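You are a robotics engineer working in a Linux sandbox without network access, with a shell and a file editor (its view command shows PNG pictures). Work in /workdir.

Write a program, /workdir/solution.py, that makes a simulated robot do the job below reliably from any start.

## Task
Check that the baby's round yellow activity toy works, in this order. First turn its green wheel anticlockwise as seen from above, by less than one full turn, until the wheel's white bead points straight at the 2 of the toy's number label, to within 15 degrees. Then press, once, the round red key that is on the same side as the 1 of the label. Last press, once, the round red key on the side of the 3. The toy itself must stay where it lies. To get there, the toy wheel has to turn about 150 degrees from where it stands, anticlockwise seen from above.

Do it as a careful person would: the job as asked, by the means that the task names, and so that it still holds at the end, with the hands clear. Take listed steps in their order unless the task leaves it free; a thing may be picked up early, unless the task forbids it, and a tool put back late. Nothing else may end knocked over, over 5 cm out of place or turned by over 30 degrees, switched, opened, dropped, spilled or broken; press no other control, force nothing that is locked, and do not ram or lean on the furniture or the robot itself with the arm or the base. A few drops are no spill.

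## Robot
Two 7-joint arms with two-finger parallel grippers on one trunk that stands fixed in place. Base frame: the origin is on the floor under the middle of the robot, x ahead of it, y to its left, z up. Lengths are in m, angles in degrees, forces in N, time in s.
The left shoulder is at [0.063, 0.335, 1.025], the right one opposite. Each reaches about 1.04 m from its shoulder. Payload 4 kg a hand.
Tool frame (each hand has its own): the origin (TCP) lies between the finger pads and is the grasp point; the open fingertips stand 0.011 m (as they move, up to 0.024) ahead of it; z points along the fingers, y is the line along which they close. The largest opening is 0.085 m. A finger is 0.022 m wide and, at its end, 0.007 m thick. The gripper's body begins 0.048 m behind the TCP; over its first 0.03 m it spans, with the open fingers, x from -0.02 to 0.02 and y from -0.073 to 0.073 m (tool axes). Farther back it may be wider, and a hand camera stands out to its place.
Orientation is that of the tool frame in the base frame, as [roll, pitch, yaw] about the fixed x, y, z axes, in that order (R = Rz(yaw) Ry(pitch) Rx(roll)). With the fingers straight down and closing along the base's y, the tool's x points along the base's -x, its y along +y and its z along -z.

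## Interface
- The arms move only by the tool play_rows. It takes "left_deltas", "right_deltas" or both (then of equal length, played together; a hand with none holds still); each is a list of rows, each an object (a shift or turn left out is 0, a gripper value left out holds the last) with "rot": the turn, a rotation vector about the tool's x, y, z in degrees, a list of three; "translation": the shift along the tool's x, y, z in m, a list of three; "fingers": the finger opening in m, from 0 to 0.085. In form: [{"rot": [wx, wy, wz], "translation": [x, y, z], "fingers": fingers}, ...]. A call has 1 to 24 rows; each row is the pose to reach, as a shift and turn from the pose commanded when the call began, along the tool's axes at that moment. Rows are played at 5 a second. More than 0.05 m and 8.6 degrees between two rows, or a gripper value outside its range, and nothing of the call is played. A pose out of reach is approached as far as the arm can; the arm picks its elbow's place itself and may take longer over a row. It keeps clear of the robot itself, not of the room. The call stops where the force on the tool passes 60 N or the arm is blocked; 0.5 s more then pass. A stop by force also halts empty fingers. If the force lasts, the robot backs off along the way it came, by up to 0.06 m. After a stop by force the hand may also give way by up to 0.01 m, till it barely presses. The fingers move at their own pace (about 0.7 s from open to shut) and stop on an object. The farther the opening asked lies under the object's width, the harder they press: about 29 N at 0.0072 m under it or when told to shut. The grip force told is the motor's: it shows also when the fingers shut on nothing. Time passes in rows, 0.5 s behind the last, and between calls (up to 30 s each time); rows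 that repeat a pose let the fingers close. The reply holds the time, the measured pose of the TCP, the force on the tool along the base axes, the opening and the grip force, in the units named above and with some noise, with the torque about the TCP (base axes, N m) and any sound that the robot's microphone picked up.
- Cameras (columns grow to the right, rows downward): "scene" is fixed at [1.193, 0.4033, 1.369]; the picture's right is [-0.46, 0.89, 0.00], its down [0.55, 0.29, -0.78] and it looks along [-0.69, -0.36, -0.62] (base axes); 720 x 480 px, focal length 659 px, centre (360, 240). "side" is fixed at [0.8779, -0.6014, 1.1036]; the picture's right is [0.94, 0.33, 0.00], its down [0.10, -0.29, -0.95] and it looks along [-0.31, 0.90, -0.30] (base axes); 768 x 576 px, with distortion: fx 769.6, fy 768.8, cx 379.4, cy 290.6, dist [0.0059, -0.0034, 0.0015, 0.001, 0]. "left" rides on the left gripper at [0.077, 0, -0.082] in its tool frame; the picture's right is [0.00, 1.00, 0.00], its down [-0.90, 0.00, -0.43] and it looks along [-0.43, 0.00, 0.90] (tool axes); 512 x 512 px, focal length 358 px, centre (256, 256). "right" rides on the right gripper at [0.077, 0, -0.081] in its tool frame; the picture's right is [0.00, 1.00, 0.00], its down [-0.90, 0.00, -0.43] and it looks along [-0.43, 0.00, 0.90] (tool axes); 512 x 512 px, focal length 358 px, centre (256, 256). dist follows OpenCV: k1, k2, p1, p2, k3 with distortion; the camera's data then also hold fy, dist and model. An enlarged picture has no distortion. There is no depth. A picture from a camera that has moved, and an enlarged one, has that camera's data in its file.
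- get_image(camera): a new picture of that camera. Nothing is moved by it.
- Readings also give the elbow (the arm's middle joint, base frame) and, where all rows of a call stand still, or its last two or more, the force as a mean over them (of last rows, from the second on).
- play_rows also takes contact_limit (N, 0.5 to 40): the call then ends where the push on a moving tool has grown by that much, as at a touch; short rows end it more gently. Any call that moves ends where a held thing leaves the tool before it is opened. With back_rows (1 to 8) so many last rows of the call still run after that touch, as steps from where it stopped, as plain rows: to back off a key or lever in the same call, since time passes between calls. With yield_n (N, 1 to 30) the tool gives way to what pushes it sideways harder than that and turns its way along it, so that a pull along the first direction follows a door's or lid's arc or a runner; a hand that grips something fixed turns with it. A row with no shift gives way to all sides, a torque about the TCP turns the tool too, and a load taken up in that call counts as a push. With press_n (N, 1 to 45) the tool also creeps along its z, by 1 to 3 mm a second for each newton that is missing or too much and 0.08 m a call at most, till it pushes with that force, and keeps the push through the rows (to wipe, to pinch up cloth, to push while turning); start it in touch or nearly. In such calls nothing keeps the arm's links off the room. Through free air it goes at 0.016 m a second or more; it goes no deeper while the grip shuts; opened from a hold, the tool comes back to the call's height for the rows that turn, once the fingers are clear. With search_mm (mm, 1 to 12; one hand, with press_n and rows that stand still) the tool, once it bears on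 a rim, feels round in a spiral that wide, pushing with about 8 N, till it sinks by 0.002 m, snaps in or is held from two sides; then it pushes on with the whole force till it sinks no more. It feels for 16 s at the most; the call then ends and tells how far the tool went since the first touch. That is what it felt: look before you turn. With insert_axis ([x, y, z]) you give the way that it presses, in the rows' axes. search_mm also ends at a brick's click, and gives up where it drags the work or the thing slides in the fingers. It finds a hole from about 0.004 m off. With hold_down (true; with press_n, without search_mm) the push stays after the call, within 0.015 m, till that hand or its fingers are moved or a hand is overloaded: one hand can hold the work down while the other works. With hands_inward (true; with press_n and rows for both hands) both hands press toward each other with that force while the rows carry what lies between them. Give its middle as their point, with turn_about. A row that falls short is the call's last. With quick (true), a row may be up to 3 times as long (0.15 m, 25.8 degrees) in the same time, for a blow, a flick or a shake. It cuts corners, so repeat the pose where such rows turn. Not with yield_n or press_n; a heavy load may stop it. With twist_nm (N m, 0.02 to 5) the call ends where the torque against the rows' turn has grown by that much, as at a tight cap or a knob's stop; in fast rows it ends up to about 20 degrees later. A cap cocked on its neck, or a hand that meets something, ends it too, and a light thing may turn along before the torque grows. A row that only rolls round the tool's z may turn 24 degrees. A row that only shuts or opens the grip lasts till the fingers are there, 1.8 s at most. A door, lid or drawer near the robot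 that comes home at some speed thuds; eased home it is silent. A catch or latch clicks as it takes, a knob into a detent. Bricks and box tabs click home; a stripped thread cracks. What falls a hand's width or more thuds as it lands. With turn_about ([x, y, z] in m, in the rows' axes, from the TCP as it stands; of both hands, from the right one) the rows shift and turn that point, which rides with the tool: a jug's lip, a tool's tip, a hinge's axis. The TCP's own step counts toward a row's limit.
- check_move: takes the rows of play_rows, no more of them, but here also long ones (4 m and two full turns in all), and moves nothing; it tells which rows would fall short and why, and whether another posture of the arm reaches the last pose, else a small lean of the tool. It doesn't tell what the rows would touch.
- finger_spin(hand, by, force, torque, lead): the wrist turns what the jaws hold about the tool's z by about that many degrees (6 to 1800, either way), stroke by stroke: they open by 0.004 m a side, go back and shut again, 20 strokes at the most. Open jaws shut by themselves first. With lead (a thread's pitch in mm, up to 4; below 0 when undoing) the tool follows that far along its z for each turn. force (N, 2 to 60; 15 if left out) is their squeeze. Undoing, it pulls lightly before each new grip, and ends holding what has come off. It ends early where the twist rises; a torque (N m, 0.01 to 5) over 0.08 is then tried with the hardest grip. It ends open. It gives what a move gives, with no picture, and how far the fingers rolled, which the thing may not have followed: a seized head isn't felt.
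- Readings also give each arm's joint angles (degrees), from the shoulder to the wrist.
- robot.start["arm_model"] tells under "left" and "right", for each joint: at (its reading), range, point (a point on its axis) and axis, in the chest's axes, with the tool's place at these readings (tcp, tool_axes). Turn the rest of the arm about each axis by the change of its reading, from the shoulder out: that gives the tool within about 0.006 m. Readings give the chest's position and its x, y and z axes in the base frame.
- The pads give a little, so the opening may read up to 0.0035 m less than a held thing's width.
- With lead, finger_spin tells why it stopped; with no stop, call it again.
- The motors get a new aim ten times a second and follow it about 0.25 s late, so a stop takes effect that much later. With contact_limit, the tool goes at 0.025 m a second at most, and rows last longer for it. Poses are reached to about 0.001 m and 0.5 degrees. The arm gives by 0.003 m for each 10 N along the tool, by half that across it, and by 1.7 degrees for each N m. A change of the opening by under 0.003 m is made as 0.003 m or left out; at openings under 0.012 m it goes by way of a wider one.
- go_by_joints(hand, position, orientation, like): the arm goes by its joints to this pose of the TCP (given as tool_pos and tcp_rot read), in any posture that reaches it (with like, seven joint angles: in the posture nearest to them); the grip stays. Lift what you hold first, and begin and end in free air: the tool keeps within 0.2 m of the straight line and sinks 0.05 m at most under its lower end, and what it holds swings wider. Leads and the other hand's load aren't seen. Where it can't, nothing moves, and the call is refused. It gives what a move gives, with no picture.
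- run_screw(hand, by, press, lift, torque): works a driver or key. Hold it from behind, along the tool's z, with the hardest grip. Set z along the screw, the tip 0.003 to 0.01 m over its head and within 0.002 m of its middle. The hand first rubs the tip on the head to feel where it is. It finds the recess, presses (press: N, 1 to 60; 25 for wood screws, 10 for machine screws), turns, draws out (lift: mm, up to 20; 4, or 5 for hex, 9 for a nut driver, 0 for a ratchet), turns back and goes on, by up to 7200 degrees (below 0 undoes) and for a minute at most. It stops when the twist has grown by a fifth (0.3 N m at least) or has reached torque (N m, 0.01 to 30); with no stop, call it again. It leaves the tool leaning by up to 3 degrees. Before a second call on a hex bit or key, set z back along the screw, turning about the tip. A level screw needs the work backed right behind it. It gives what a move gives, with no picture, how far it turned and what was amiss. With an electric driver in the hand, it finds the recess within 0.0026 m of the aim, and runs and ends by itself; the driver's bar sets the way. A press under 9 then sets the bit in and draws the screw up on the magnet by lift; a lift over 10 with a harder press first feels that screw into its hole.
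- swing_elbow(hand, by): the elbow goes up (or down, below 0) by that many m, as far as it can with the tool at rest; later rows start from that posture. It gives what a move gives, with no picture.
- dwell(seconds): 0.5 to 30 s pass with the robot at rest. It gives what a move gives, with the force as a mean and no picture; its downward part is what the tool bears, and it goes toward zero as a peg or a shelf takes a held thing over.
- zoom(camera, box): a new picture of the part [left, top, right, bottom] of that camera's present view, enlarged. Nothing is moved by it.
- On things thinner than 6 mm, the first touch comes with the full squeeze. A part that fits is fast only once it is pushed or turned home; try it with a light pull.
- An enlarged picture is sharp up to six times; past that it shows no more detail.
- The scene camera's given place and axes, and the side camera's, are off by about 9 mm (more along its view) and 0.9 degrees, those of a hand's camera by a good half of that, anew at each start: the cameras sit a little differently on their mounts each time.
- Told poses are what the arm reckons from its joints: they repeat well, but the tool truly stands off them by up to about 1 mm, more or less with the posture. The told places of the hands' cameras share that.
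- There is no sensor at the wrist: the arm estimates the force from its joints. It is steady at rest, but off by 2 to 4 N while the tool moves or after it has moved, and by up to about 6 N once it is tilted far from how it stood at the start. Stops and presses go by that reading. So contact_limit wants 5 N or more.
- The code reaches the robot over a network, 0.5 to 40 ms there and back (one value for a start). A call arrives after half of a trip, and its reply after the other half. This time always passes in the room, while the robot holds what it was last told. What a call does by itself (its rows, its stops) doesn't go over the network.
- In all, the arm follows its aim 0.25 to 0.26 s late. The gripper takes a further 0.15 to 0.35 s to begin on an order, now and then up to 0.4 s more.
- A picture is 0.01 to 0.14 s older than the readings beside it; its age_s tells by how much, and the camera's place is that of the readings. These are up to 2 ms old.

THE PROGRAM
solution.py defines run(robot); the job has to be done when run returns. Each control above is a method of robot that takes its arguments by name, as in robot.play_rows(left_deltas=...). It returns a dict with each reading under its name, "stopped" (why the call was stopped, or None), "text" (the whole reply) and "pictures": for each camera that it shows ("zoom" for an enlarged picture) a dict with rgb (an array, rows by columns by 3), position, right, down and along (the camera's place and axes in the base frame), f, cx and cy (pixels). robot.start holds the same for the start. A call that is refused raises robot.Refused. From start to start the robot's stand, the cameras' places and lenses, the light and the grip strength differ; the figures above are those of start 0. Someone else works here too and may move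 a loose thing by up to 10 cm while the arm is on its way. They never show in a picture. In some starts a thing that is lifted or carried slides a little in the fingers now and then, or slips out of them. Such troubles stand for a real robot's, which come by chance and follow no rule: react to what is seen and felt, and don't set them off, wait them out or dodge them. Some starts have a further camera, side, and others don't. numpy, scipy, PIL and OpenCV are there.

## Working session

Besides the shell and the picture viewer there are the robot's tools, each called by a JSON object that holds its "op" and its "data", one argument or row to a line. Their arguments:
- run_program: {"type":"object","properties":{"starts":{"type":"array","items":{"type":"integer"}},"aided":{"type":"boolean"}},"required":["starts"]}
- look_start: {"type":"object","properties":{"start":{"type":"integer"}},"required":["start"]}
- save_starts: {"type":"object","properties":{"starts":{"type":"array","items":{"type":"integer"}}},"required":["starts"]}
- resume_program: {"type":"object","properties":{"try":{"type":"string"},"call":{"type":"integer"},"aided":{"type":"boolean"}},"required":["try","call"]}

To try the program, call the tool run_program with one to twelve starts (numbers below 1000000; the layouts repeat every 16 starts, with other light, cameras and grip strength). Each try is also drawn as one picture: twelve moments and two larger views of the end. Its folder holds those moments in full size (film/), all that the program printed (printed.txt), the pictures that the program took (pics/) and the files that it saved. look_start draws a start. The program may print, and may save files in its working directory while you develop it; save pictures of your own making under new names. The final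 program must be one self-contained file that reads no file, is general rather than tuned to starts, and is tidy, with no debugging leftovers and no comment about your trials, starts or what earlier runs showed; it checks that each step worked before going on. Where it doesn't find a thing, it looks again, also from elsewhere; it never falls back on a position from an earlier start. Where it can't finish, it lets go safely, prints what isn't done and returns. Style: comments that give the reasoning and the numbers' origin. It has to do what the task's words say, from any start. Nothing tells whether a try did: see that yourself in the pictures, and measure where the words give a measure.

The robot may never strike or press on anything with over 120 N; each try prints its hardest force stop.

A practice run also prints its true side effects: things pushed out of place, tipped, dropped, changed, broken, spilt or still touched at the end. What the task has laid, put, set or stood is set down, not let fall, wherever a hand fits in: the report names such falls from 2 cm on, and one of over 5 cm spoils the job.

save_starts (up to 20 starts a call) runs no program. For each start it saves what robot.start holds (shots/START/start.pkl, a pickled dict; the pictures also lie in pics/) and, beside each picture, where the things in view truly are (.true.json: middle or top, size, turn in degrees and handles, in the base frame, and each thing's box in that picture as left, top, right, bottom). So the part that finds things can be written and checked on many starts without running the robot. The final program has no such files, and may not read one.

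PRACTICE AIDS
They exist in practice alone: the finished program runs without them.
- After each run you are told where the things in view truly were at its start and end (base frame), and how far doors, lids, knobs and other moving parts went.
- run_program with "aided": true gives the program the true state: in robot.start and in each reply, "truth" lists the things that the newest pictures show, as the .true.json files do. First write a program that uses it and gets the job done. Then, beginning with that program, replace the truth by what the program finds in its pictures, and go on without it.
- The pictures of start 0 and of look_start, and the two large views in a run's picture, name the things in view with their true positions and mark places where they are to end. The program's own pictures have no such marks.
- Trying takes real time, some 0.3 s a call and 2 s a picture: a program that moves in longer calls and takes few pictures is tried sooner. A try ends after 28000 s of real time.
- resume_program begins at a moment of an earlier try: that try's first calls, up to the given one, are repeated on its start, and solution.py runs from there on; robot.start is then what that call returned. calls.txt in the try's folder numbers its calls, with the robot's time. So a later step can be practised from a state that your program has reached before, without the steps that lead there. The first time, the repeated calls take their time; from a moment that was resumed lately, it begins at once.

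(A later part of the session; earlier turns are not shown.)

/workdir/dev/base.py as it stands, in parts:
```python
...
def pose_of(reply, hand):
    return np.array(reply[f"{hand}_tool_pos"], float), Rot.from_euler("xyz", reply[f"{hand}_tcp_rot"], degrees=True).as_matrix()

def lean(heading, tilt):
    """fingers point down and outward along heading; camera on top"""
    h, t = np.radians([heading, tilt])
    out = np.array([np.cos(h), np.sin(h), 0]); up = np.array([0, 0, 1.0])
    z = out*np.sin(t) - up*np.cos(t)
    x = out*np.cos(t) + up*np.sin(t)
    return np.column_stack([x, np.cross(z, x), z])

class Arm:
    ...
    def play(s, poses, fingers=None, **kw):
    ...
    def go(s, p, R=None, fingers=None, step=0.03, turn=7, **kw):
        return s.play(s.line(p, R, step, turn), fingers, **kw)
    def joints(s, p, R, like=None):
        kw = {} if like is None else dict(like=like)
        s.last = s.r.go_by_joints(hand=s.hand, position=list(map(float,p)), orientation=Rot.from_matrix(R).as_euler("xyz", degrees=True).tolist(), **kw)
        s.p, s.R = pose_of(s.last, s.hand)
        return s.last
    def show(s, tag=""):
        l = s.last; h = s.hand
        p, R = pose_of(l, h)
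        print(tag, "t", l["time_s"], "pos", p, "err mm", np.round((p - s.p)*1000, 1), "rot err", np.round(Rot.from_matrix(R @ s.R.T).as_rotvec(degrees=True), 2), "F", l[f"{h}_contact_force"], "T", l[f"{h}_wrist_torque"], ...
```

```bash
cd /workdir; grep -v 'extra: \[\]' runs/003_start0/printed.txt | sed -e 's/ q \[.*\] stop/ stop/' -e "s/'toy wheel'/W/; s/'left toy key'/L/; s/'right toy key'/R/; s/'baby activity toy'/T/" | head -100 | cut -c1-220; ls runs/003_start0/pics | grep zoom.png
```

```text
 t 7.3 pos [0.8358 0.061  0.8681] err mm [0. 0. 0.] rot err [0. 0. 0.] F [0.4, 1.4, -1.7] T [-0.22, 0.01, -0.15] open 0.085 0.0 stop None {}
above t 8.6 pos [0.8674 0.0507 0.7958] err mm [ 0.3 -0.1 -0.1] rot err [-0.33 -0.1   0.08] F [0.0, 0.6, -0.6] T [-0.12, -0.06, -0.08] open 0.0644 0.1 stop None {}
near t 9.5 pos [0.8669 0.051  0.7787] err mm [-0.2  0.2 -0.2] rot err [-0.32  0.03  0.12] F [-1.8, 0.8, 1.2] T [-0.05, -0.26, 0.22] open 0.0644 0.1 stop None {}
z 0.7570 t 10.7 pos [0.867  0.051  0.7779] err mm [-0.1  0.2  0. ] rot err [-0.26 -0.03  0.18] F [-2.0, 1.3, 1.5] T [-0.07, -0.23, 0.13] open 0.0644 0.0 stop None {}
z 0.7560 t 11.8 pos [0.8669 0.051  0.777 ] err mm [-0.2  0.2  0.1] rot err [-0.26 -0.03  0.18] F [-1.6, 1.6, 1.2] T [-0.14, -0.15, 0.11] open 0.0644 0.0 stop None {}
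z 0.7550 t 12.9 pos [0.8669 0.0509 0.7759] err mm [-0.2  0.1  0. ] rot err [-0.26 -0.03  0.18] F [-0.8, 1.0, 0.4] T [-0.07, -0.19, 0.11] open 0.0644 0.1 stop None {}
z 0.7540 t 14.0 pos [0.8668 0.0512 0.7747] err mm [-0.3  0.4 -0.2] rot err [-0.26 -0.03  0.18] F [-1.2, 0.1, 1.0] T [0.09, -0.14, 0.24] open 0.0644 0.2 stop None {}
z 0.7530 t 15.1 pos [0.867  0.0511 0.7743] err mm [-0.1  0.3  0.4] rot err [-0.27 -0.16  0.24] F [-1.3, 0.0, 1.2] T [0.07, -0.22, 0.26] open 0.0644 0.2 stop None {}
z 0.7520 t 16.3 pos [0.8669 0.0511 0.7742] err mm [-0.2  0.3  1.3] rot err [-0.27 -0.16  0.14] F [-1.8, 0.0, 2.6] T [0.1, -0.22, 0.27] open 0.0644 0.1 stop None {}
z 0.7510 t 17.4 pos [0.8671 0.0509 0.7739] err mm [-0.   0.1  2. ] rot err [-0.21 -0.21  0.2 ] F [-2.4, 0.1, 3.8] T [0.13, -0.24, 0.29] open 0.0644 0.5 stop None {}
z 0.7500 t 18.5 pos [0.8673 0.0509 0.7738] err mm [0.2 0.1 2.9] rot err [-0.21 -0.21  0.2 ] F [-3.1, 0.3, 4.8] T [0.14, -0.23, 0.29] open 0.0647 0.8 stop None {}
z 0.7490 t 19.6 pos [0.8674 0.051  0.7738] err mm [0.3 0.2 3.9] rot err [-0.21 -0.21  0.3 ] F [-3.6, 0.5, 5.9] T [0.12, -0.2, 0.28] open 0.0647 1.5 stop None {}
    [(W, [0.868, 0.05, 0.759], 60.0), (L, [0.832, 0.095, 0.754], -0.0), (R, [0.832, 0.005, 0.754], -0.0), (T, [0.87, 0.05, 0.736], -90.0)]
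pre t 20.6 pos [0.8651 0.0527 0.7755] err mm [-0.8  0.7 -0.8] rot err [-0.26 -0.03  0.18] F [-1.5, 1.1, -0.5] T [-0.17, -0.29, 0.04] open 0.0644 0.0 stop None {}
grip t 22.5 pos [0.8653 0.0526 0.777 ] err mm [-0.6  0.6  0.7] rot err [-0.32  0.03  0.22] F [-1.0, 2.9, 0.3] T [-0.46, -0.11, -0.08] open 0.0573 28.3 stop None {}
    [(W, [0.867, 0.05, 0.759], 59.0), (L, [0.831, 0.094, 0.754], -0.0), (R, [0.832, 0.004, 0.754], -0.0), (T, [0.869, 0.05, 0.737], -89.0)]
turned t 25.5 pos [0.8644 0.0503 0.7772] err mm [-0.7  0.6  0.9] rot err [-0.31 -0.23  0.17] F [-2.2, 1.2, 1.4] T [-0.09, -0.16, -0.15] open 0.0573 28.3 stop None {}
    [(W, [0.868, 0.051, 0.759], 108.4), (L, [0.831, 0.095, 0.754], -0.0), (R, [0.833, 0.005, 0.754], -0.0), (T, [0.87, 0.051, 0.737], -89.0)]
open t 27.0 pos [0.8646 0.0498 0.7769] err mm [-0.5  0.1  0.6] rot err [-0.31 -0.23  0.17] F [-1.1, 0.4, 1.4] T [0.02, 0.01, -0.08] open 0.064 0.1 stop None {}
    [(W, [0.868, 0.051, 0.759], 108.5), (L, [0.831, 0.095, 0.754], -0.0), (R, [0.833, 0.005, 0.754], -0.0), (T, [0.87, 0.051, 0.737], -89.0)]
back t 30.0 pos [0.8646 0.0515 0.7959] err mm [-1.3 -0.5 -0.4] rot err [-0.33 -0.1   0.08] F [-1.5, 1.9, 1.1] T [-0.16, -0.12, 0.03] open 0.064 0.0 stop None {}
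pre t 30.9 pos [0.8657 0.0525 0.7763] err mm [-0.2  0.5 -0. ] rot err [-0.34 -0.23  0.24] F [-1.6, 0.8, -0.6] T [-0.15, -0.24, 0.1] open 0.064 0.0 stop None {}
grip t 32.8 pos [0.8658 0.0525 0.7764] err mm [-0.1  0.5  0.1] rot err [-0.28 -0.29  0.2 ] F [-1.1, 1.8, -0.1] T [-0.23, -0.25, 0.05] open 0.0569 28.4 stop None {}
    [(W, [0.867, 0.05, 0.759], 107.8), (L, [0.83, 0.094, 0.754], -0.0), (R, [0.832, 0.004, 0.754], -0.0), (T, [0.869, 0.05, 0.737], -89.0)]
turned t 35.8 pos [0.8649 0.05   0.7767] err mm [-0.2  0.3  0.4] rot err [-0.24 -0.02  0.02] F [-1.5, 1.8, 0.7] T [-0.08, -0.01, -0.22] open 0.0569 28.0 stop None {}
    [(W, [0.867, 0.051, 0.759], 157.2), (L, [0.83, 0.095, 0.754], -0.0), (R, [0.832, 0.005, 0.754], -0.0), (T, [0.869, 0.051, 0.737], -88.0)]
open t 37.5 pos [0.8649 0.05   0.7767] err mm [-0.2  0.3  0.4] rot err [-0.24 -0.02 -0.08] F [-1.0, 1.3, 0.2] T [-0.07, 0.0, -0.21] open 0.064 0.1 stop None {}
    [(W, [0.867, 0.051, 0.759], 157.2), (L, [0.83, 0.095, 0.754], -0.0), (R, [0.832, 0.005, 0.754], -0.0), (T, [0.869, 0.051, 0.737], -88.0)]
back t 40.5 pos [0.8655 0.0525 0.7967] err mm [-0.4  0.5  0.4] rot err [-0.09 -0.33  0.01] F [-1.1, -0.1, -0.1] T [-0.02, -0.22, 0.08] open 0.064 0.0 stop None {}
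pre t 41.4 pos [0.866  0.0524 0.7771] err mm [0.1 0.4 0.8] rot err [-0.16 -0.4   0.11] F [-0.9, 0.5, -0.9] T [-0.1, -0.17, 0.05] open 0.064 0.0 stop None {}
grip t 43.5 pos [0.8658 0.0522 0.7769] err mm [-0.1  0.2  0.6] rot err [-0.16 -0.4   0.11] F [-1.9, 0.3, -0.9] T [0.0, -0.4, 0.13] open 0.0573 28.7 stop None {}
    [(W, [0.867, 0.05, 0.759], 155.6), (L, [0.829, 0.093, 0.754], -0.0), (R, [0.833, 0.003, 0.754], -0.0), (T, [0.869, 0.05, 0.737], -87.0)]
turned t 46.5 pos [0.8647 0.0503 0.7769] err mm [-0.4  0.6  0.6] rot err [-0.07 -0.11  0.34] F [-1.7, 0.9, 1.8] T [0.03, -0.01, -0.15] open 0.0569 28.8 stop None {}
    [(W, [0.867, 0.051, 0.759], 206.2), (L, [0.829, 0.094, 0.754], -0.0), (R, [0.833, 0.004, 0.754], -0.0), (T, [0.869, 0.051, 0.737], -87.0)]
open t 48.3 pos [0.8648 0.0505 0.7769] err mm [-0.3  0.8  0.6] rot err [-0.07 -0.11  0.34] F [-1.8, 1.7, 1.1] T [-0.14, -0.11, -0.2] open 0.064 0.1 stop None {}
    [(W, [0.867, 0.051, 0.759], 206.2), (L, [0.829, 0.094, 0.754], -0.0), (R, [0.833, 0.004, 0.754], -0.0), (T, [0.869, 0.051, 0.737], -87.0)]
back t 51.3 pos [0.8657 0.0528 0.7969] err mm [-0.2  0.8  0.6] rot err [-0.46 -0.11  0.02] F [-1.6, -0.3, 0.3] T [0.08, -0.23, 0.17] open 0.064 0.1 stop None {}
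    [(W, [0.867, 0.051, 0.759], 206.2), (L, [0.829, 0.094, 0.754], -0.0), (R, [0.833, 0.004, 0.754], -0.0), (T, [0.869, 0.051, 0.737], -87.0)]
above key t 54.4 pos [0.8273 0.0968 0.8099] err mm [-0.2  0.2 -0.1] rot err [-0.22 -0.13  0.18] F [-0.1, 0.2, 1.6] T [0.04, 0.12, 0.02] open 0.0 23.4 stop None {}
near key t 55.5 pos [0.8276 0.0964 0.7852] err mm [ 0.1 -0.2  0.2] rot err [-0.22 -0.13  0.08] F [-0.1, 2.8, 1.7] T [-0.24, 0.12, -0.11] open 0.0 23.4 stop None {}
z 0.7580 t 56.6 pos [0.8277 0.0967 0.7844] err mm [0.2 0.1 0.4] rot err [-0.22 -0.13  0.18] F [-0.2, 2.7, 1.8] T [-0.28, -0.01, -0.1] open 0.0 23.4 stop None {}
    [(W, [0.867, 0.051, 0.759], 206.2), (L, [0.829, 0.094, 0.754], 0.0003), (R, [0.833, 0.004, 0.754], -0.0), (T, [0.869, 0.051, 0.737], -87.0)]
z 0.7570 t 57.8 pos [0.8277 0.0969 0.7838] err mm [0.2 0.3 0.8] rot err [-0.22 -0.13  0.18] F [-0.4, 2.6, 2.3] T [-0.26, 0.04, -0.1] open 0.0 23.5 stop None {}
    [(W, [0.867, 0.051, 0.759], 206.2), (L, [0.829, 0.094, 0.753], 0.0009), (R, [0.833, 0.004, 0.754], -0.0), (T, [0.869, 0.051, 0.737], -87.0)]
z 0.7560 t 58.9 pos [0.8275 0.0969 0.7828] err mm [-0.   0.3  0.8] rot err [-0.22 -0.13  0.18] F [-0.5, 2.8, 3.3] T [-0.29, 0.01, -0.12] open 0.0 23.7 stop None {}
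    extra: ['heard: click']
    [(W, [0.867, 0.051, 0.759], 206.2), (L, [0.829, 0.094, 0.752], 0.0019), (R, [0.833, 0.004, 0.754], -0.0), (T, [0.869, 0.051, 0.737], -87.0)]
z 0.7550 t 60.1 pos [0.8277 0.0968 0.782 ] err mm [0.2 0.2 1. ] rot err [-0.22 -0.13  0.18] F [-0.3, 1.7, 4.3] T [-0.15, 0.1, -0.08] open 0.0 24.0 stop None {}
    [(W, [0.867, 0.051, 0.759], 206.2), (L, [0.829, 0.094, 0.751], 0.0027), (R, [0.833, 0.004, 0.754], -0.0), (T, [0.869, 0.051, 0.737], -87.0)]
z 0.7540 t 61.2 pos [0.8277 0.0968 0.7817] err mm [0.2 0.2 1.7] rot err [-0.22 -0.13  0.18] F [-0.5, 1.9, 4.7] T [-0.15, 0.1, -0.08] open 0.0 22.9 stop None {}
    [(W, [0.867, 0.051, 0.759], 206.2), (L, [0.829, 0.094, 0.751], 0.003), (R, [0.833, 0.004, 0.754], -0.0), (T, [0.869, 0.051, 0.737], -87.0)]
z 0.7530 t 62.4 pos [0.8277 0.0968 0.7816] err mm [0.2 0.2 2.6] rot err [-0.25 -0.23  0.18] F [-0.8, 1.8, 5.1] T [-0.14, 0.1, -0.08] open 0.0 23.1 stop None {}
    [(W, [0.867, 0.051, 0.759], 206.2), (L, [0.829, 0.094, 0.751], 0.003), (R, [0.833, 0.004, 0.754], -0.0), (T, [0.869, 0.051, 0.737], -87.0)]
z 0.7520 t 63.5 pos [0.8278 0.0967 0.7816] err mm [0.3 0.1 3.6] rot err [-0.25 -0.23  0.18] F [-1.1, 2.0, 6.1] T [-0.14, 0.11, -0.08] open 0.0 19.1 stop None {}
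    [(W, [0.867, 0.051, 0.759], 206.2), (L, [0.829, 0.094, 0.751], 0.003), (R, [0.833, 0.004, 0.754], -0.0), (T, [0.869, 0.051, 0.737], -87.0)]
z 0.7510 t 64.7 pos [0.8278 0.0968 0.7815] err mm [0.3 0.2 4.5] rot err [-0.36 -0.3   0.12] F [-0.7, 1.2, 6.8] T [-0.16, 0.09, -0.08] open 0.0 19.0 stop None {}
    [(W, [0.867, 0.051, 0.759], 206.2), (L, [0.829, 0.094, 0.751], 0.003), (R, [0.833, 0.004, 0.754], -0.0), (T, [0.869, 0.051, 0.737], -87.0)]
z 0.7500 t 65.8 pos [0.8278 0.0968 0.7815] err mm [0.3 0.2 5.5] rot err [-0.4  -0.39  0.12] F [-1.2, 1.4, 7.8] T [-0.17, 0.1, -0.08] open 0.0 18.9 stop None {}
    [(W, [0.867, 0.051, 0.759], 206.2), (L, [0.829, 0.094, 0.751], 0.003), (R, [0.833, 0.004, 0.754], -0.0), (T, [0.869, 0.051, 0.737], -87.0)]
z 0.7490 t 67.0 pos [0.8277 0.0967 0.7811] err mm [0.2 0.1 6.1] rot err [-0.4  -0.39  0.12] F [-1.8, 1.6, 9.0] T [-0.16, 0.12, -0.09] open 0.0 19.2 stop None {}
    [(W, [0.867, 0.051, 0.759], 206.2), (L, [0.829, 0.094, 0.751], 0.003), (R, [0.833, 0.004, 0.754], -0.0), (T, [0.869, 0.051, 0.737], -87.0)]
z 0.7480 t 68.2 pos [0.8278 0.0967 0.7811] err mm [0.3 0.1 7.1] rot err [-0.4  -0.39  0.12] F [-2.4, 1.7, 10.0] T [-0.16, 0.12, -0.08] open 0.0 19.1 stop None {}
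    [(W, [0.867, 0.051, 0.759], 206.2), (L, [0.829, 0.094, 0.751], 0.003), (R, [0.833, 0.004, 0.754], -0.0), (T, [0.869, 0.051, 0.737], -87.0)]
z 0.7470 t 69.3 pos [0.8277 0.0967 0.781 ] err mm [0.2 0.1 8. ] rot err [-0.39 -0.61  0.18] F [-1.7, 1.6, 10.7] T [-0.18, 0.1, -0.08] open 0.0 19.0 stop None {}
    [(W, [0.867, 0.051, 0.759], 206.2), (L, [0.829, 0.094, 0.751], 0.003), (R, [0.833, 0.004, 0.754], -0.0), (T, [0.869, 0.051, 0.737], -87.0)]
z 0.7460 t 70.5 pos [0.8278 0.0967 0.781 ] err mm [0.3 0.1 9. ] rot err [-0.46 -0.58  0.12] F [-2.2, 2.0, 11.8] T [-0.21, 0.11, -0.1] open 0.0 19.0 stop None {}
    [(W, [0.867, 0.051, 0.759], 206.2), (L, [0.829, 0.094, 0.751], 0.003), (R, [0.833, 0.004, 0.754], -0.0), (T, [0.869, 0.051, 0.737], -87.0)]
z 0.7450 t 71.6 pos [0.828  0.0967 0.7809] err mm [0.5 0.1 9.9] rot err [-0.5  -0.67  0.12] F [-2.8, 2.2, 12.8] T [-0.21, 0.12, -0.11] open 0.0 19.0 stop None {}
    [(W, [0.867, 0.051, 0.759], 206.2), (L, [0.829, 0.094, 0.751], 0.003), (R, [0.833, 0.004, 0.754], -0.0), (T, [0.869, 0.051, 0.737], -87.0)]
up t 72.8 pos [0.8267 0.097  0.8094] err mm [-0.8  0.4 -0.6] rot err [-0.19 -0.04  0.18] F [0.0, 0.2, 1.1] T [0.06, 0.05, -0.01] open 0.0 23.6 stop None {}
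above key t 73.9 pos [0.8272 0.0072 0.8104] err mm [-0.3  0.6  0.4] rot err [-0.19 -0.04  0.18] F [-1.5, 1.1, 1.7] T [-0.07, -0.05, -0.05] open 0.0 23.7 stop None {}
near key t 75.0 pos [0.8272 0.0068 0.7852] err mm [-0.3  0.2  0.2] rot err [-0.22 -0.13  0.08] F [-1.2, 0.3, 1.9] T [0.05, -0.02, 0.13] open 0.0 23.3 stop None {}
z 0.7580 t 76.2 pos [0.8273 0.0067 0.7847] err mm [-0.2  0.1  0.7] rot err [-0.22 -0.13  0.18] F [-1.2, 0.2, 3.0] T [0.06, -0.1, 0.14] open 0.0 23.3 stop None {}
z 0.7570 t 77.3 pos [0.8272 0.0064 0.7843] err mm [-0.3 -0.2  1.3] rot err [-0.22 -0.13  0.18] F [-1.3, 0.3, 3.5] T [0.06, -0.1, 0.15] open 0.0 19.1 stop None {}
z 0.7560 t 78.4 pos [0.8271 0.0066 0.783 ] err mm [-0.4  0.   1. ] rot err [-0.22 -0.13  0.18] F [-1.5, 1.0, 4.3] T [-0.03, -0.1, 0.13] open 0.0 18.8 stop None {}
z 0.7550 t 79.5 pos [0.8273 0.0066 0.7827] err mm [-0.2  0.   1.7] rot err [-0.22 -0.13  0.18] F [-1.8, 0.8, 5.2] T [0.01, -0.08, 0.14] open 0.0 19.5 stop None {}
    extra: ['heard: click']
z 0.7540 t 80.6 pos [0.8272 0.0066 0.7826] err mm [-0.3  0.   2.6] rot err [-0.36 -0.3   0.12] F [-1.2, -0.3, 5.0] T [0.03, -0.15, 0.19] open 0.0 18.9 stop None {}
z 0.7530 t 81.8 pos [0.8272 0.0066 0.782 ] err mm [-0.3  0.   3. ] rot err [-0.25 -0.23  0.18] F [-2.5, 0.2, 5.9] T [0.14, -0.14, 0.24] open 0.0 19.0 stop None {}
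z 0.7520 t 82.9 pos [0.8271 0.0066 0.7819] err mm [-0.4  0.   3.9] rot err [-0.36 -0.3   0.12] F [-1.9, -0.6, 6.1] T [0.13, -0.15, 0.24] open 0.0 19.2 stop None {}
z 0.7510 t 84.0 pos [0.8272 0.0066 0.7819] err mm [-0.3  0.   4.9] rot err [-0.25 -0.23  0.18] F [-3.6, 0.6, 7.5] T [0.16, -0.12, 0.25] open 0.0 19.3 stop None {}
z 0.7500 t 85.1 pos [0.8272 0.0066 0.7819] err mm [-0.3  0.   5.9] rot err [-0.4  -0.39  0.12] F [-3.3, 0.0, 8.0] T [0.14, -0.13, 0.26] open 0.0 19.4 stop None {}
z 0.7490 t 86.2 pos [0.8272 0.0067 0.7818] err mm [-0.3  0.1  6.8] rot err [-0.4  -0.39  0.12] F [-3.9, 0.3, 9.0] T [0.13, -0.13, 0.26] open 0.0 19.1 stop None {}
z 0.7480 t 87.3 pos [0.8272 0.0067 0.7818] err mm [-0.3  0.1  7.8] rot err [-0.4  -0.39  0.12] F [-4.6, 0.6, 10.0] T [0.13, -0.13, 0.26] open 0.0 18.6 stop None {}
z 0.7470 t 88.5 pos [0.8272 0.0066 0.7818] err mm [-0.3  0.   8.8] rot err [-0.43 -0.48  0.12] F [-5.3, 0.8, 11.0] T [0.14, -0.12, 0.26] open 0.0 19.5 stop None {}
z 0.7460 t 89.6 pos [0.8274 0.0066 0.7817] err mm [-0.1  0.   9.7] rot err [-0.43 -0.48  0.12] F [-5.5, 0.9, 11.5] T [0.16, -0.15, 0.27] open 0.0 19.1 stop None {}
z 0.7450 t 90.7 pos [0.8277 0.0065 0.7817] err mm [ 0.2 -0.1 10.7] rot err [-0.46 -0.58  0.12] F [-6.3, 1.8, 12.2] T [0.1, -0.22, 0.16] open 0.0 18.6 stop None {}
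up t 91.8 pos [0.827  0.0077 0.8105] err mm [-0.5  1.1  0.5] rot err [-0.22 -0.13  0.18] F [-0.5, 1.2, 0.1] T [-0.22, -0.24, -0.12] open 0.0 23.1 stop None {}
    [(W, [0.865, 0.052, 0.759], 206.2), (L, [0.827, 0.095, 0.754], -0.0), (R, [0.832, 0.005, 0.754], -0.0), (T, [0.867, 0.052, 0.737], -87.0)]
016_zoom.png
020_zoom.png
032_zoom.png
044_zoom.png
089_zoom.png
110_zoom.png
```

```bash
cd /workdir; ls runs/003_start0/pics | grep left.png | tr '\n' ' '; python3 -c "
from PIL import Image
import numpy as np, cv2
d='runs/003_start0/pics/'
ims=[cv2.resize(np.array(Image.open(d+n).convert('RGB')),(640,480)) for n in ['016_zoom.png','020_zoom.png','044_zoom.png','089_zoom.png']]
Image.fromarray(np.vstack([np.hstack(ims[:2]),np.hstack(ims[2:])])).save('pics/a.png')
import glob
L=sorted(glob.glob(d+'*left.png'))
ims=[cv2.resize(np.array(Image.open(n).convert('RGB')),(400,400)) for n in [L[1],L[2],L[3],L[4],L[-2],L[-1]]]
Image.fromarray(np.vstack([np.hstack(ims[:3]),np.hstack(ims[3:])])).save('pics/b.png')
"
```

```text
000_left.png 017_left.png 021_left.png 024_left.png 026_left.png 033_left.png 035_left.png 038_left.png 045_left.png 047_left.png 049_left.png 054_left.png 113_left.png 
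```

View /workdir/pics/a.png

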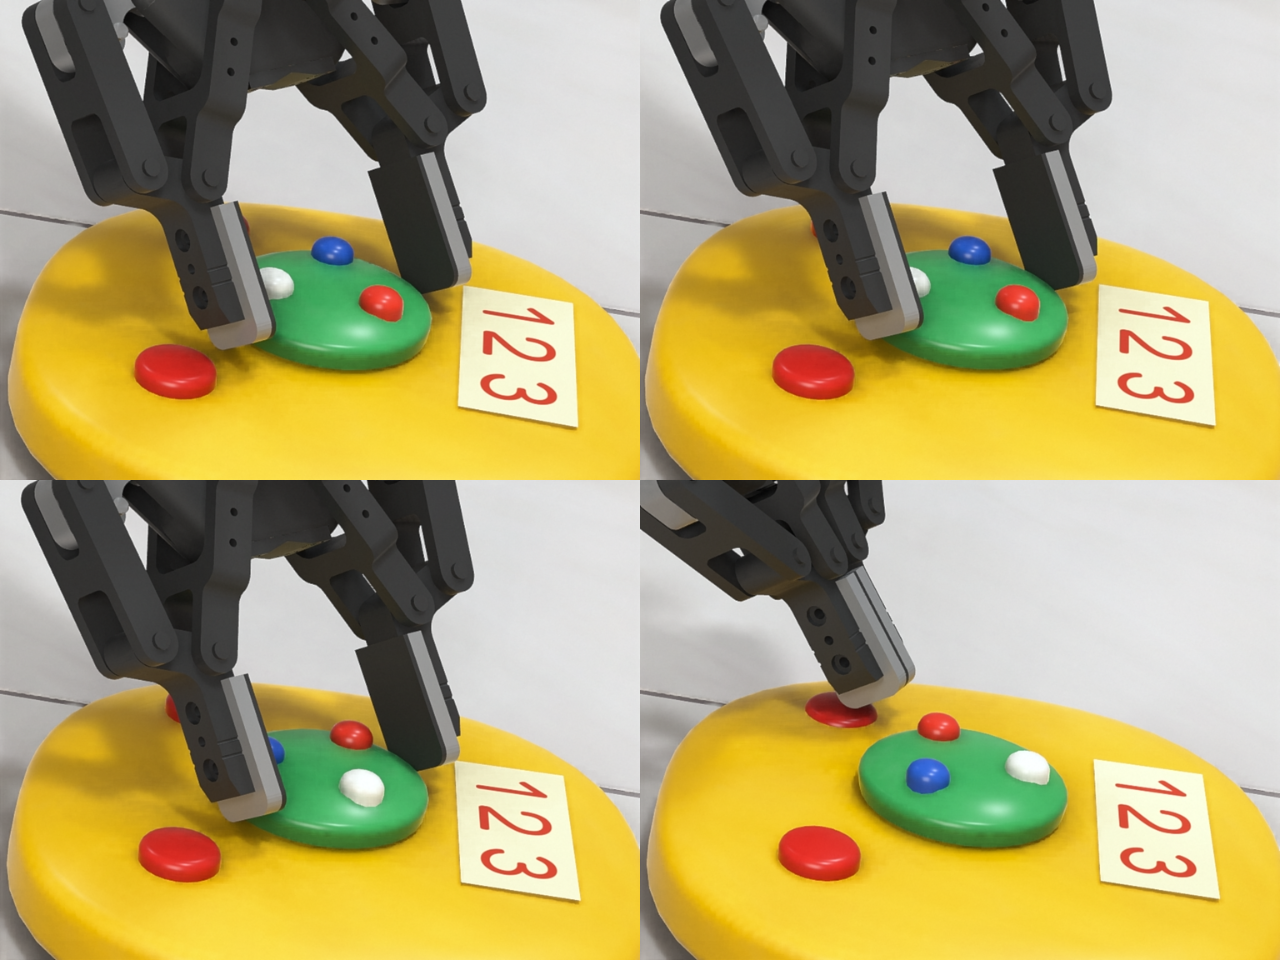

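View /workdir/pics/b.png

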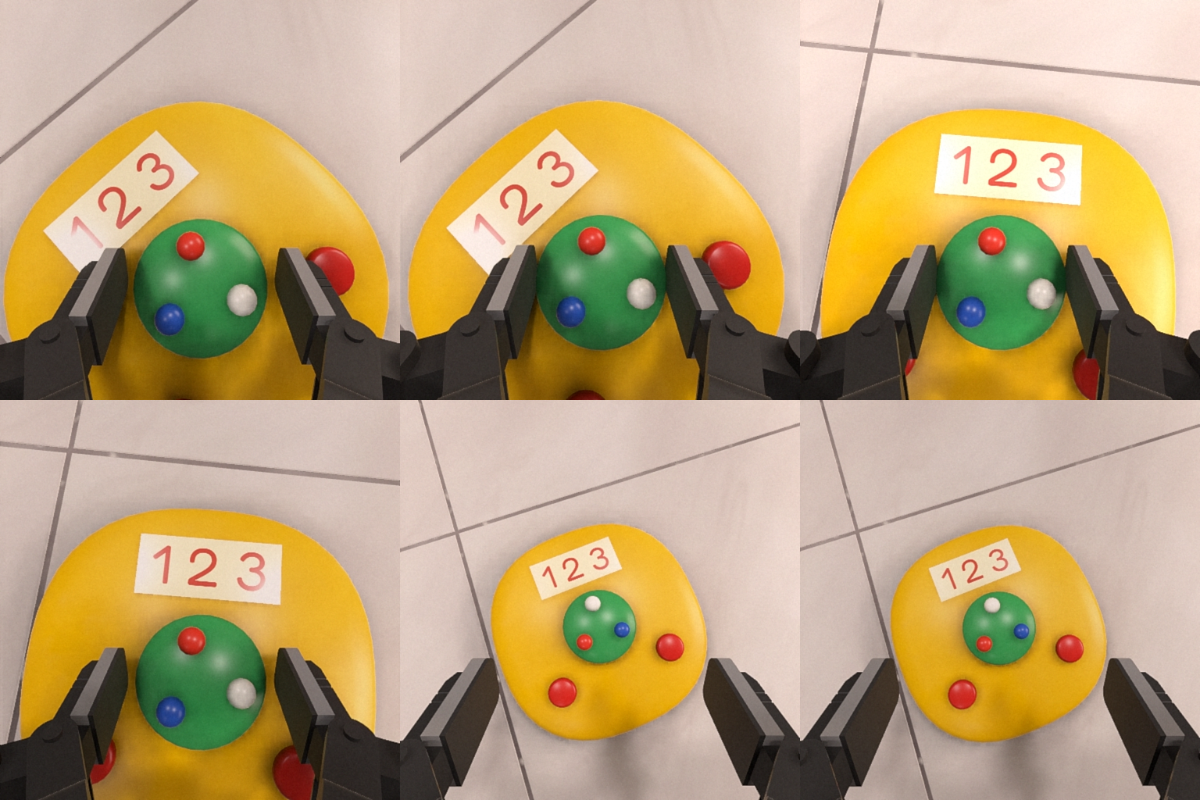

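{"op": "save_starts", "data": {
  "starts": [100,101,102,103,104,105,106,107,108,109,110,111,112,113,114,115,116,117,118,119]
}}

```text
shots/100: start.pkl, pics/000_scene.true.json, pics/000_right.true.json, pics/000_left.true.json, pics/000_side.true.json
shots/101: start.pkl, pics/000_scene.true.json, pics/000_right.true.json, pics/000_left.true.json, pics/000_side.true.json
shots/102: start.pkl, pics/000_scene.true.json, pics/000_right.true.json, pics/000_left.true.json, pics/000_side.true.json
shots/103: start.pkl, pics/000_scene.true.json, pics/000_right.true.json, pics/000_left.true.json, pics/000_side.true.json
shots/104: start.pkl, pics/000_scene.true.json, pics/000_right.true.json, pics/000_left.true.json, pics/000_side.true.json
shots/105: start.pkl, pics/000_scene.true.json, pics/000_right.true.json, pics/000_left.true.json, pics/000_side.true.json
shots/106: start.pkl, pics/000_scene.true.json, pics/000_right.true.json, pics/000_left.true.json, pics/000_side.true.json
shots/107: start.pkl, pics/000_scene.true.json, pics/000_right.true.json, pics/000_left.true.json, pics/000_side.true.json
shots/108: start.pkl, pics/000_scene.true.json, pics/000_right.true.json, pics/000_left.true.json, pics/000_side.true.json
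shots/109: start.pkl, pics/000_scene.true.json, pics/000_right.true.json, pics/000_left.true.json, pics/000_side.true.json
shots/110: start.pkl, pics/000_scene.true.json, pics/000_right.true.json, pics/000_left.true.json, pics/000_side.true.json
shots/111: start.pkl, pics/000_scene.true.json, pics/000_right.true.json, pics/000_left.true.json, pics/000_side.true.json
shots/112: start.pkl, pics/000_scene.true.json, pics/000_right.true.json, pics/000_left.true.json, pics/000_side.true.json
shots/113: start.pkl, pics/000_scene.true.json, pics/000_right.true.json, pics/000_left.true.json, pics/000_side.true.json
shots/114: start.pkl, pics/000_scene.true.json, pics/000_right.true.json, pics/000_left.true.json, pics/000_side.true.json
shots/115: start.pkl, pics/000_scene.true.json, pics/000_right.true.json, pics/000_left.true.json, pics/000_side.true.json
shots/116: start.pkl, pics/000_scene.true.json, pics/000_right.true.json, pics/000_left.true.json, pics/000_side.true.json
shots/117: start.pkl, pics/000_scene.true.json, pics/000_right.true.json, pics/000_left.true.json, pics/000_side.true.json
shots/118: start.pkl, pics/000_scene.true.json, pics/000_right.true.json, pics/000_left.true.json, pics/000_side.true.json
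shots/119: start.pkl, pics/000_scene.true.json, pics/000_right.true.json, pics/000_left.true.json, pics/000_side.true.json
```

```bash
cd /workdir; python3 -c "
import pickle, os, numpy as np, json
for i in sorted(map(int,os.listdir('shots'))):
    s=pickle.load(open(f'shots/{i}/start.pkl','rb'))
    t=json.load(open(f'shots/{i}/pics/000_scene.true.json'))['things'][0]
    print(i, t['centre'][:2], t['now'], ' | '.join(f\"{c} {p['rgb'].shape[1]}x{p['rgb'].shape[0]} f{p['f']:.0f} {p.get('model','')} {np.round(p['dist'][:2],3) if 'dist' in p else ''}\" for c,p in s['pictures'].items()), s['left_joint angles'][6], s['right_joint angles'][6])
"
```

```text
0 [0.868, 0.05] 60.0 scene 720x480 f659   | right 512x512 f358   | left 512x512 f358   | side 768x576 f770 radial [ 0.006 -0.003] -152.8 143.9
1 [0.818, 0.0] 60.0 scene 720x480 f659   | right 512x512 f358   | left 512x512 f358   | side 768x576 f770 radial [ 0.006 -0.003] 151.7 145.7
2 [0.868, 0.0] 60.0 scene 720x480 f659   | right 512x512 f358   | left 512x512 f358   | side 768x576 f770 radial [ 0.006 -0.003] 151.4 145.2
3 [0.868, 0.05] 60.0 scene 720x480 f659   | right 512x512 f358   | left 512x512 f358   | side 768x576 f770 radial [ 0.006 -0.003] 143.3 139.9
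4 [0.818, 0.0] 60.0 scene 720x480 f659   | right 512x512 f358   | left 512x512 f358   | side 768x576 f770 radial [ 0.006 -0.003] 146.2 148.1
5 [0.868, 0.0] 60.0 scene 720x480 f659   | right 512x512 f358   | left 512x512 f358   | side 768x576 f770 radial [ 0.006 -0.003] 148.6 139.4
6 [0.868, 0.05] 60.0 scene 720x480 f659   | right 512x512 f358   | left 512x512 f358   | side 768x576 f770 radial [ 0.006 -0.003] 142.3 139.7
7 [0.818, 0.0] 60.0 scene 720x480 f659   | right 512x512 f358   | left 512x512 f358   | side 768x576 f770 radial [ 0.006 -0.003] 149.4 141.3
8 [0.868, 0.0] 60.0 scene 720x480 f659   | right 512x512 f358   | left 512x512 f358   | side 768x576 f770 radial [ 0.006 -0.003] 142.5 141.0
9 [0.818, 0.0] 60.0 scene 720x480 f659   | right 512x512 f358   | left 512x512 f358   | side 768x576 f770 radial [ 0.006 -0.003] 146.5 142.2
10 [0.868, 0.0] 60.0 scene 720x480 f659   | right 512x512 f358   | left 512x512 f358   | side 768x576 f770 radial [ 0.006 -0.003] 149.3 144.8
11 [0.868, 0.0] 60.0 scene 720x480 f628   | right 512x512 f358   | left 512x512 f358   | side 768x576 f770 radial [ 0.006 -0.003] 154.6 146.8
12 [0.868, 0.0] 60.0 scene 720x480 f628   | right 512x512 f358   | left 512x512 f358   | side 768x576 f770 radial [ 0.006 -0.003] 156.9 143.3
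13 [0.868, 0.0] 60.0 scene 720x480 f659   | right 512x512 f358   | left 512x512 f358   | side 768x576 f770 radial [ 0.006 -0.003] 148.5 144.0
14 [0.868, 0.0] 60.0 scene 720x480 f659   | right 512x512 f358   | left 512x512 f358   | side 768x576 f770 radial [ 0.006 -0.003] 145.9 142.3
15 [0.868, 0.0] 60.0 scene 720x480 f659   | right 512x512 f358   | left 512x512 f358   | side 768x576 f770 radial [ 0.006 -0.003] 151.0 147.0
100 [0.818, 0.0] 60.0 scene 720x480 f659   | right 512x512 f358   | left 512x512 f358   | side 768x576 f770 radial [ 0.006 -0.003] 135.6 143.8
101 [0.868, 0.0] 60.0 scene 720x480 f659   | right 512x512 f358   | left 512x512 f358   | side 768x576 f770 radial [ 0.006 -0.003] 138.9 145.8
102 [0.868, 0.05] 60.0 scene 720x480 f659   | right 512x512 f358   | left 512x512 f358   | side 768x576 f770 radial [ 0.006 -0.003] 140.8 142.7
103 [0.818, 0.0] 60.0 scene 720x480 f659   | right 512x512 f358   | left 512x512 f358   | side 768x576 f770 radial [ 0.006 -0.003] 140.8 143.3
104 [0.868, 0.0] 60.0 scene 720x480 f659   | right 512x512 f358   | left 512x512 f358   | side 768x576 f770 radial [ 0.006 -0.003] 147.1 145.2
105 [0.818, 0.0] 60.0 scene 720x480 f659   | right 512x512 f358   | left 512x512 f358   | side 768x576 f770 radial [ 0.006 -0.003] 147.1 141.8
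106 [0.868, 0.0] 60.0 scene 720x480 f622   | right 512x512 f358   | left 512x512 f358   | side 768x576 f770 radial [ 0.006 -0.003] 149.0 135.7
107 [0.868, 0.0] 60.0 scene 720x480 f659   | right 512x512 f358   | left 512x512 f358   | side 768x576 f770 radial [ 0.006 -0.003] 151.0 146.2
108 [0.868, 0.0] 60.0 scene 720x480 f659   | right 512x512 f358   | left 512x512 f358   | side 768x576 f770 radial [ 0.006 -0.003] 141.0 141.9
109 [0.868, 0.0] 60.0 scene 720x480 f659   | right 512x512 f358   | left 512x512 f358   | side 768x576 f770 radial [ 0.006 -0.003] 156.3 136.3
110 [0.868, 0.0] 60.0 scene 720x480 f614   | right 512x512 f358   | left 512x512 f358   | side 768x576 f770 radial [ 0.006 -0.003] 149.4 145.1
111 [0.868, 0.0] 60.0 scene 720x480 f659   | right 512x512 f358   | left 512x512 f358   | side 768x576 f770 radial [ 0.006 -0.003] 148.2 142.4
112 [0.868, 0.05] 60.0 scene 720x480 f650   | right 512x512 f358   | left 512x512 f358   | side 768x576 f770 radial [ 0.006 -0.003] 146.7 145.1
113 [0.818, 0.0] 60.0 scene 720x480 f659   | right 512x512 f358   | left 512x512 f358   | side 768x576 f770 radial [ 0.006 -0.003] 136.9 144.3
114 [0.868, 0.0] 60.0 scene 720x480 f647   | right 512x512 f358   | left 512x512 f358   | side 768x576 f770 radial [ 0.006 -0.003] 149.2 147.0
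115 [0.868, 0.05] 60.0 scene 720x480 f658   | right 512x512 f358   | left 512x512 f358   | side 768x576 f770 radial [ 0.006 -0.003] 141.2 141.0
116 [0.818, 0.0] 60.0 scene 720x480 f659   | right 512x512 f358   | left 512x512 f358   | side 768x576 f770 radial [ 0.006 -0.003] 153.0 143.8
117 [0.868, 0.0] 60.0 scene 720x480 f646   | right 512x512 f358   | left 512x512 f358   | side 768x576 f770 radial [ 0.006 -0.003] 146.6 143.4
118 [0.868, 0.05] 60.0 scene 720x480 f659   | right 512x512 f358   | left 512x512 f358   | side 768x576 f770 radial [ 0.006 -0.003] 147.1 141.0
119 [0.818, 0.0] 60.0 scene 720x480 f659   | right 512x512 f358   | left 512x512 f358   | side 768x576 f770 radial [ 0.006 -0.003] 141.1 145.6
```

```bash
cd /workdir; cat > dev/e3.py <<'EOF'
def tip_ahead(w):
    f = lambda w: np.sqrt(0.05715**2 - (w/2 - 0.0049)**2)
    return 0.011 + 0.013*(f(w) - f(0.085))/(f(0.0) - f(0.085))
def at_corner(c, R, w):
    return np.array(c) - R @ np.array([-0.011, 0, tip_ahead(w)])
def view_pose(w, hd, tilt, dist, back=0.0):
    R = lean(hd, tilt)
    along = R @ np.array([-0.43, 0, 0.903])
    cam = w - dist*along - back*np.array([np.cos(np.radians(hd)), np.sin(np.radians(hd)), 0])
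    return cam - R @ np.array([0.077, 0, -0.082]), R
def run(robot):
    T = {t["name"]: t for t in robot.start["truth"]}
    w = np.array(T["toy wheel"]["centre"])
    hand = "left" if w[1] > 0.02 or int(robot.start["left_tool_pos"][0]*1e4) % 2 else "right"
    other = "right" if hand == "left" else "left"
    sg = 1 if hand == "left" else -1
    o = Arm(robot, other); o.go([0.48, -sg*0.34, max(o.p[2], 0.98)]); o.show("park")
    a = Arm(robot, hand)
    sh = np.array([0.063, sg*0.335])
    hd = np.degrees(np.arctan2(*(w[:2]-sh)[::-1]))
    data = []
    def snap(tag):
        a.show(tag)
        r = robot.get_image(camera=hand)
        print("   ", [(t["name"], t["centre"], t.get("now", t.get("yaw"))) for t in r["truth"]])
        data.append(dict(tag=tag, pic=r["pictures"][hand], truth=r["truth"], pose=pose_of(a.last, hand), q=a.last[f"{hand}_joint angles"], hand=hand))
        return r
    a.joints(*view_pose(w, hd, 35, 0.27))
    r = snap("wide")
    T = {t["name"]: t for t in r["truth"]}
    w = np.array(T["toy wheel"]["centre"])
    hd = np.degrees(np.arctan2(*(w[:2]-sh)[::-1]))
    for dh, tilt, dist, back in ((0, 22, 0.19, 0.05), (35, 35, 0.19, 0), (0, 55, 0.19, 0), (-35, 35, 0.19, 0)):
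        a.go(*view_pose(w, hd+dh, tilt, dist, back))
        snap(f"view {dh} {tilt}")
    for dh in (25, -25):
        R = lean(hd+dh, 35)
        a.go(at_corner([w[0], w[1], 0.778], R, 0.066), R, fingers=0.066)
        snap(f"hover {dh}")
    a.go(at_corner([w[0], w[1], 0.757], R, 0.066), R, step=0.01)
    snap("straddle")
    a.go(at_corner([w[0], w[1], 0.80], R, 0.066), R)
    R = lean(hd, 35)
    k = np.array(T["left toy key"]["centre"])
    a.go(at_corner(k + [0, 0, 0.03], R, 0), R, fingers=0)
    a.play([(a.p, a.R)]*3)
    snap("key")
    pickle.dump(data, open("views.pkl", "wb"))
EOF
cat dev/base.py dev/e3.py > solution.py
```

```text
(no output)
```

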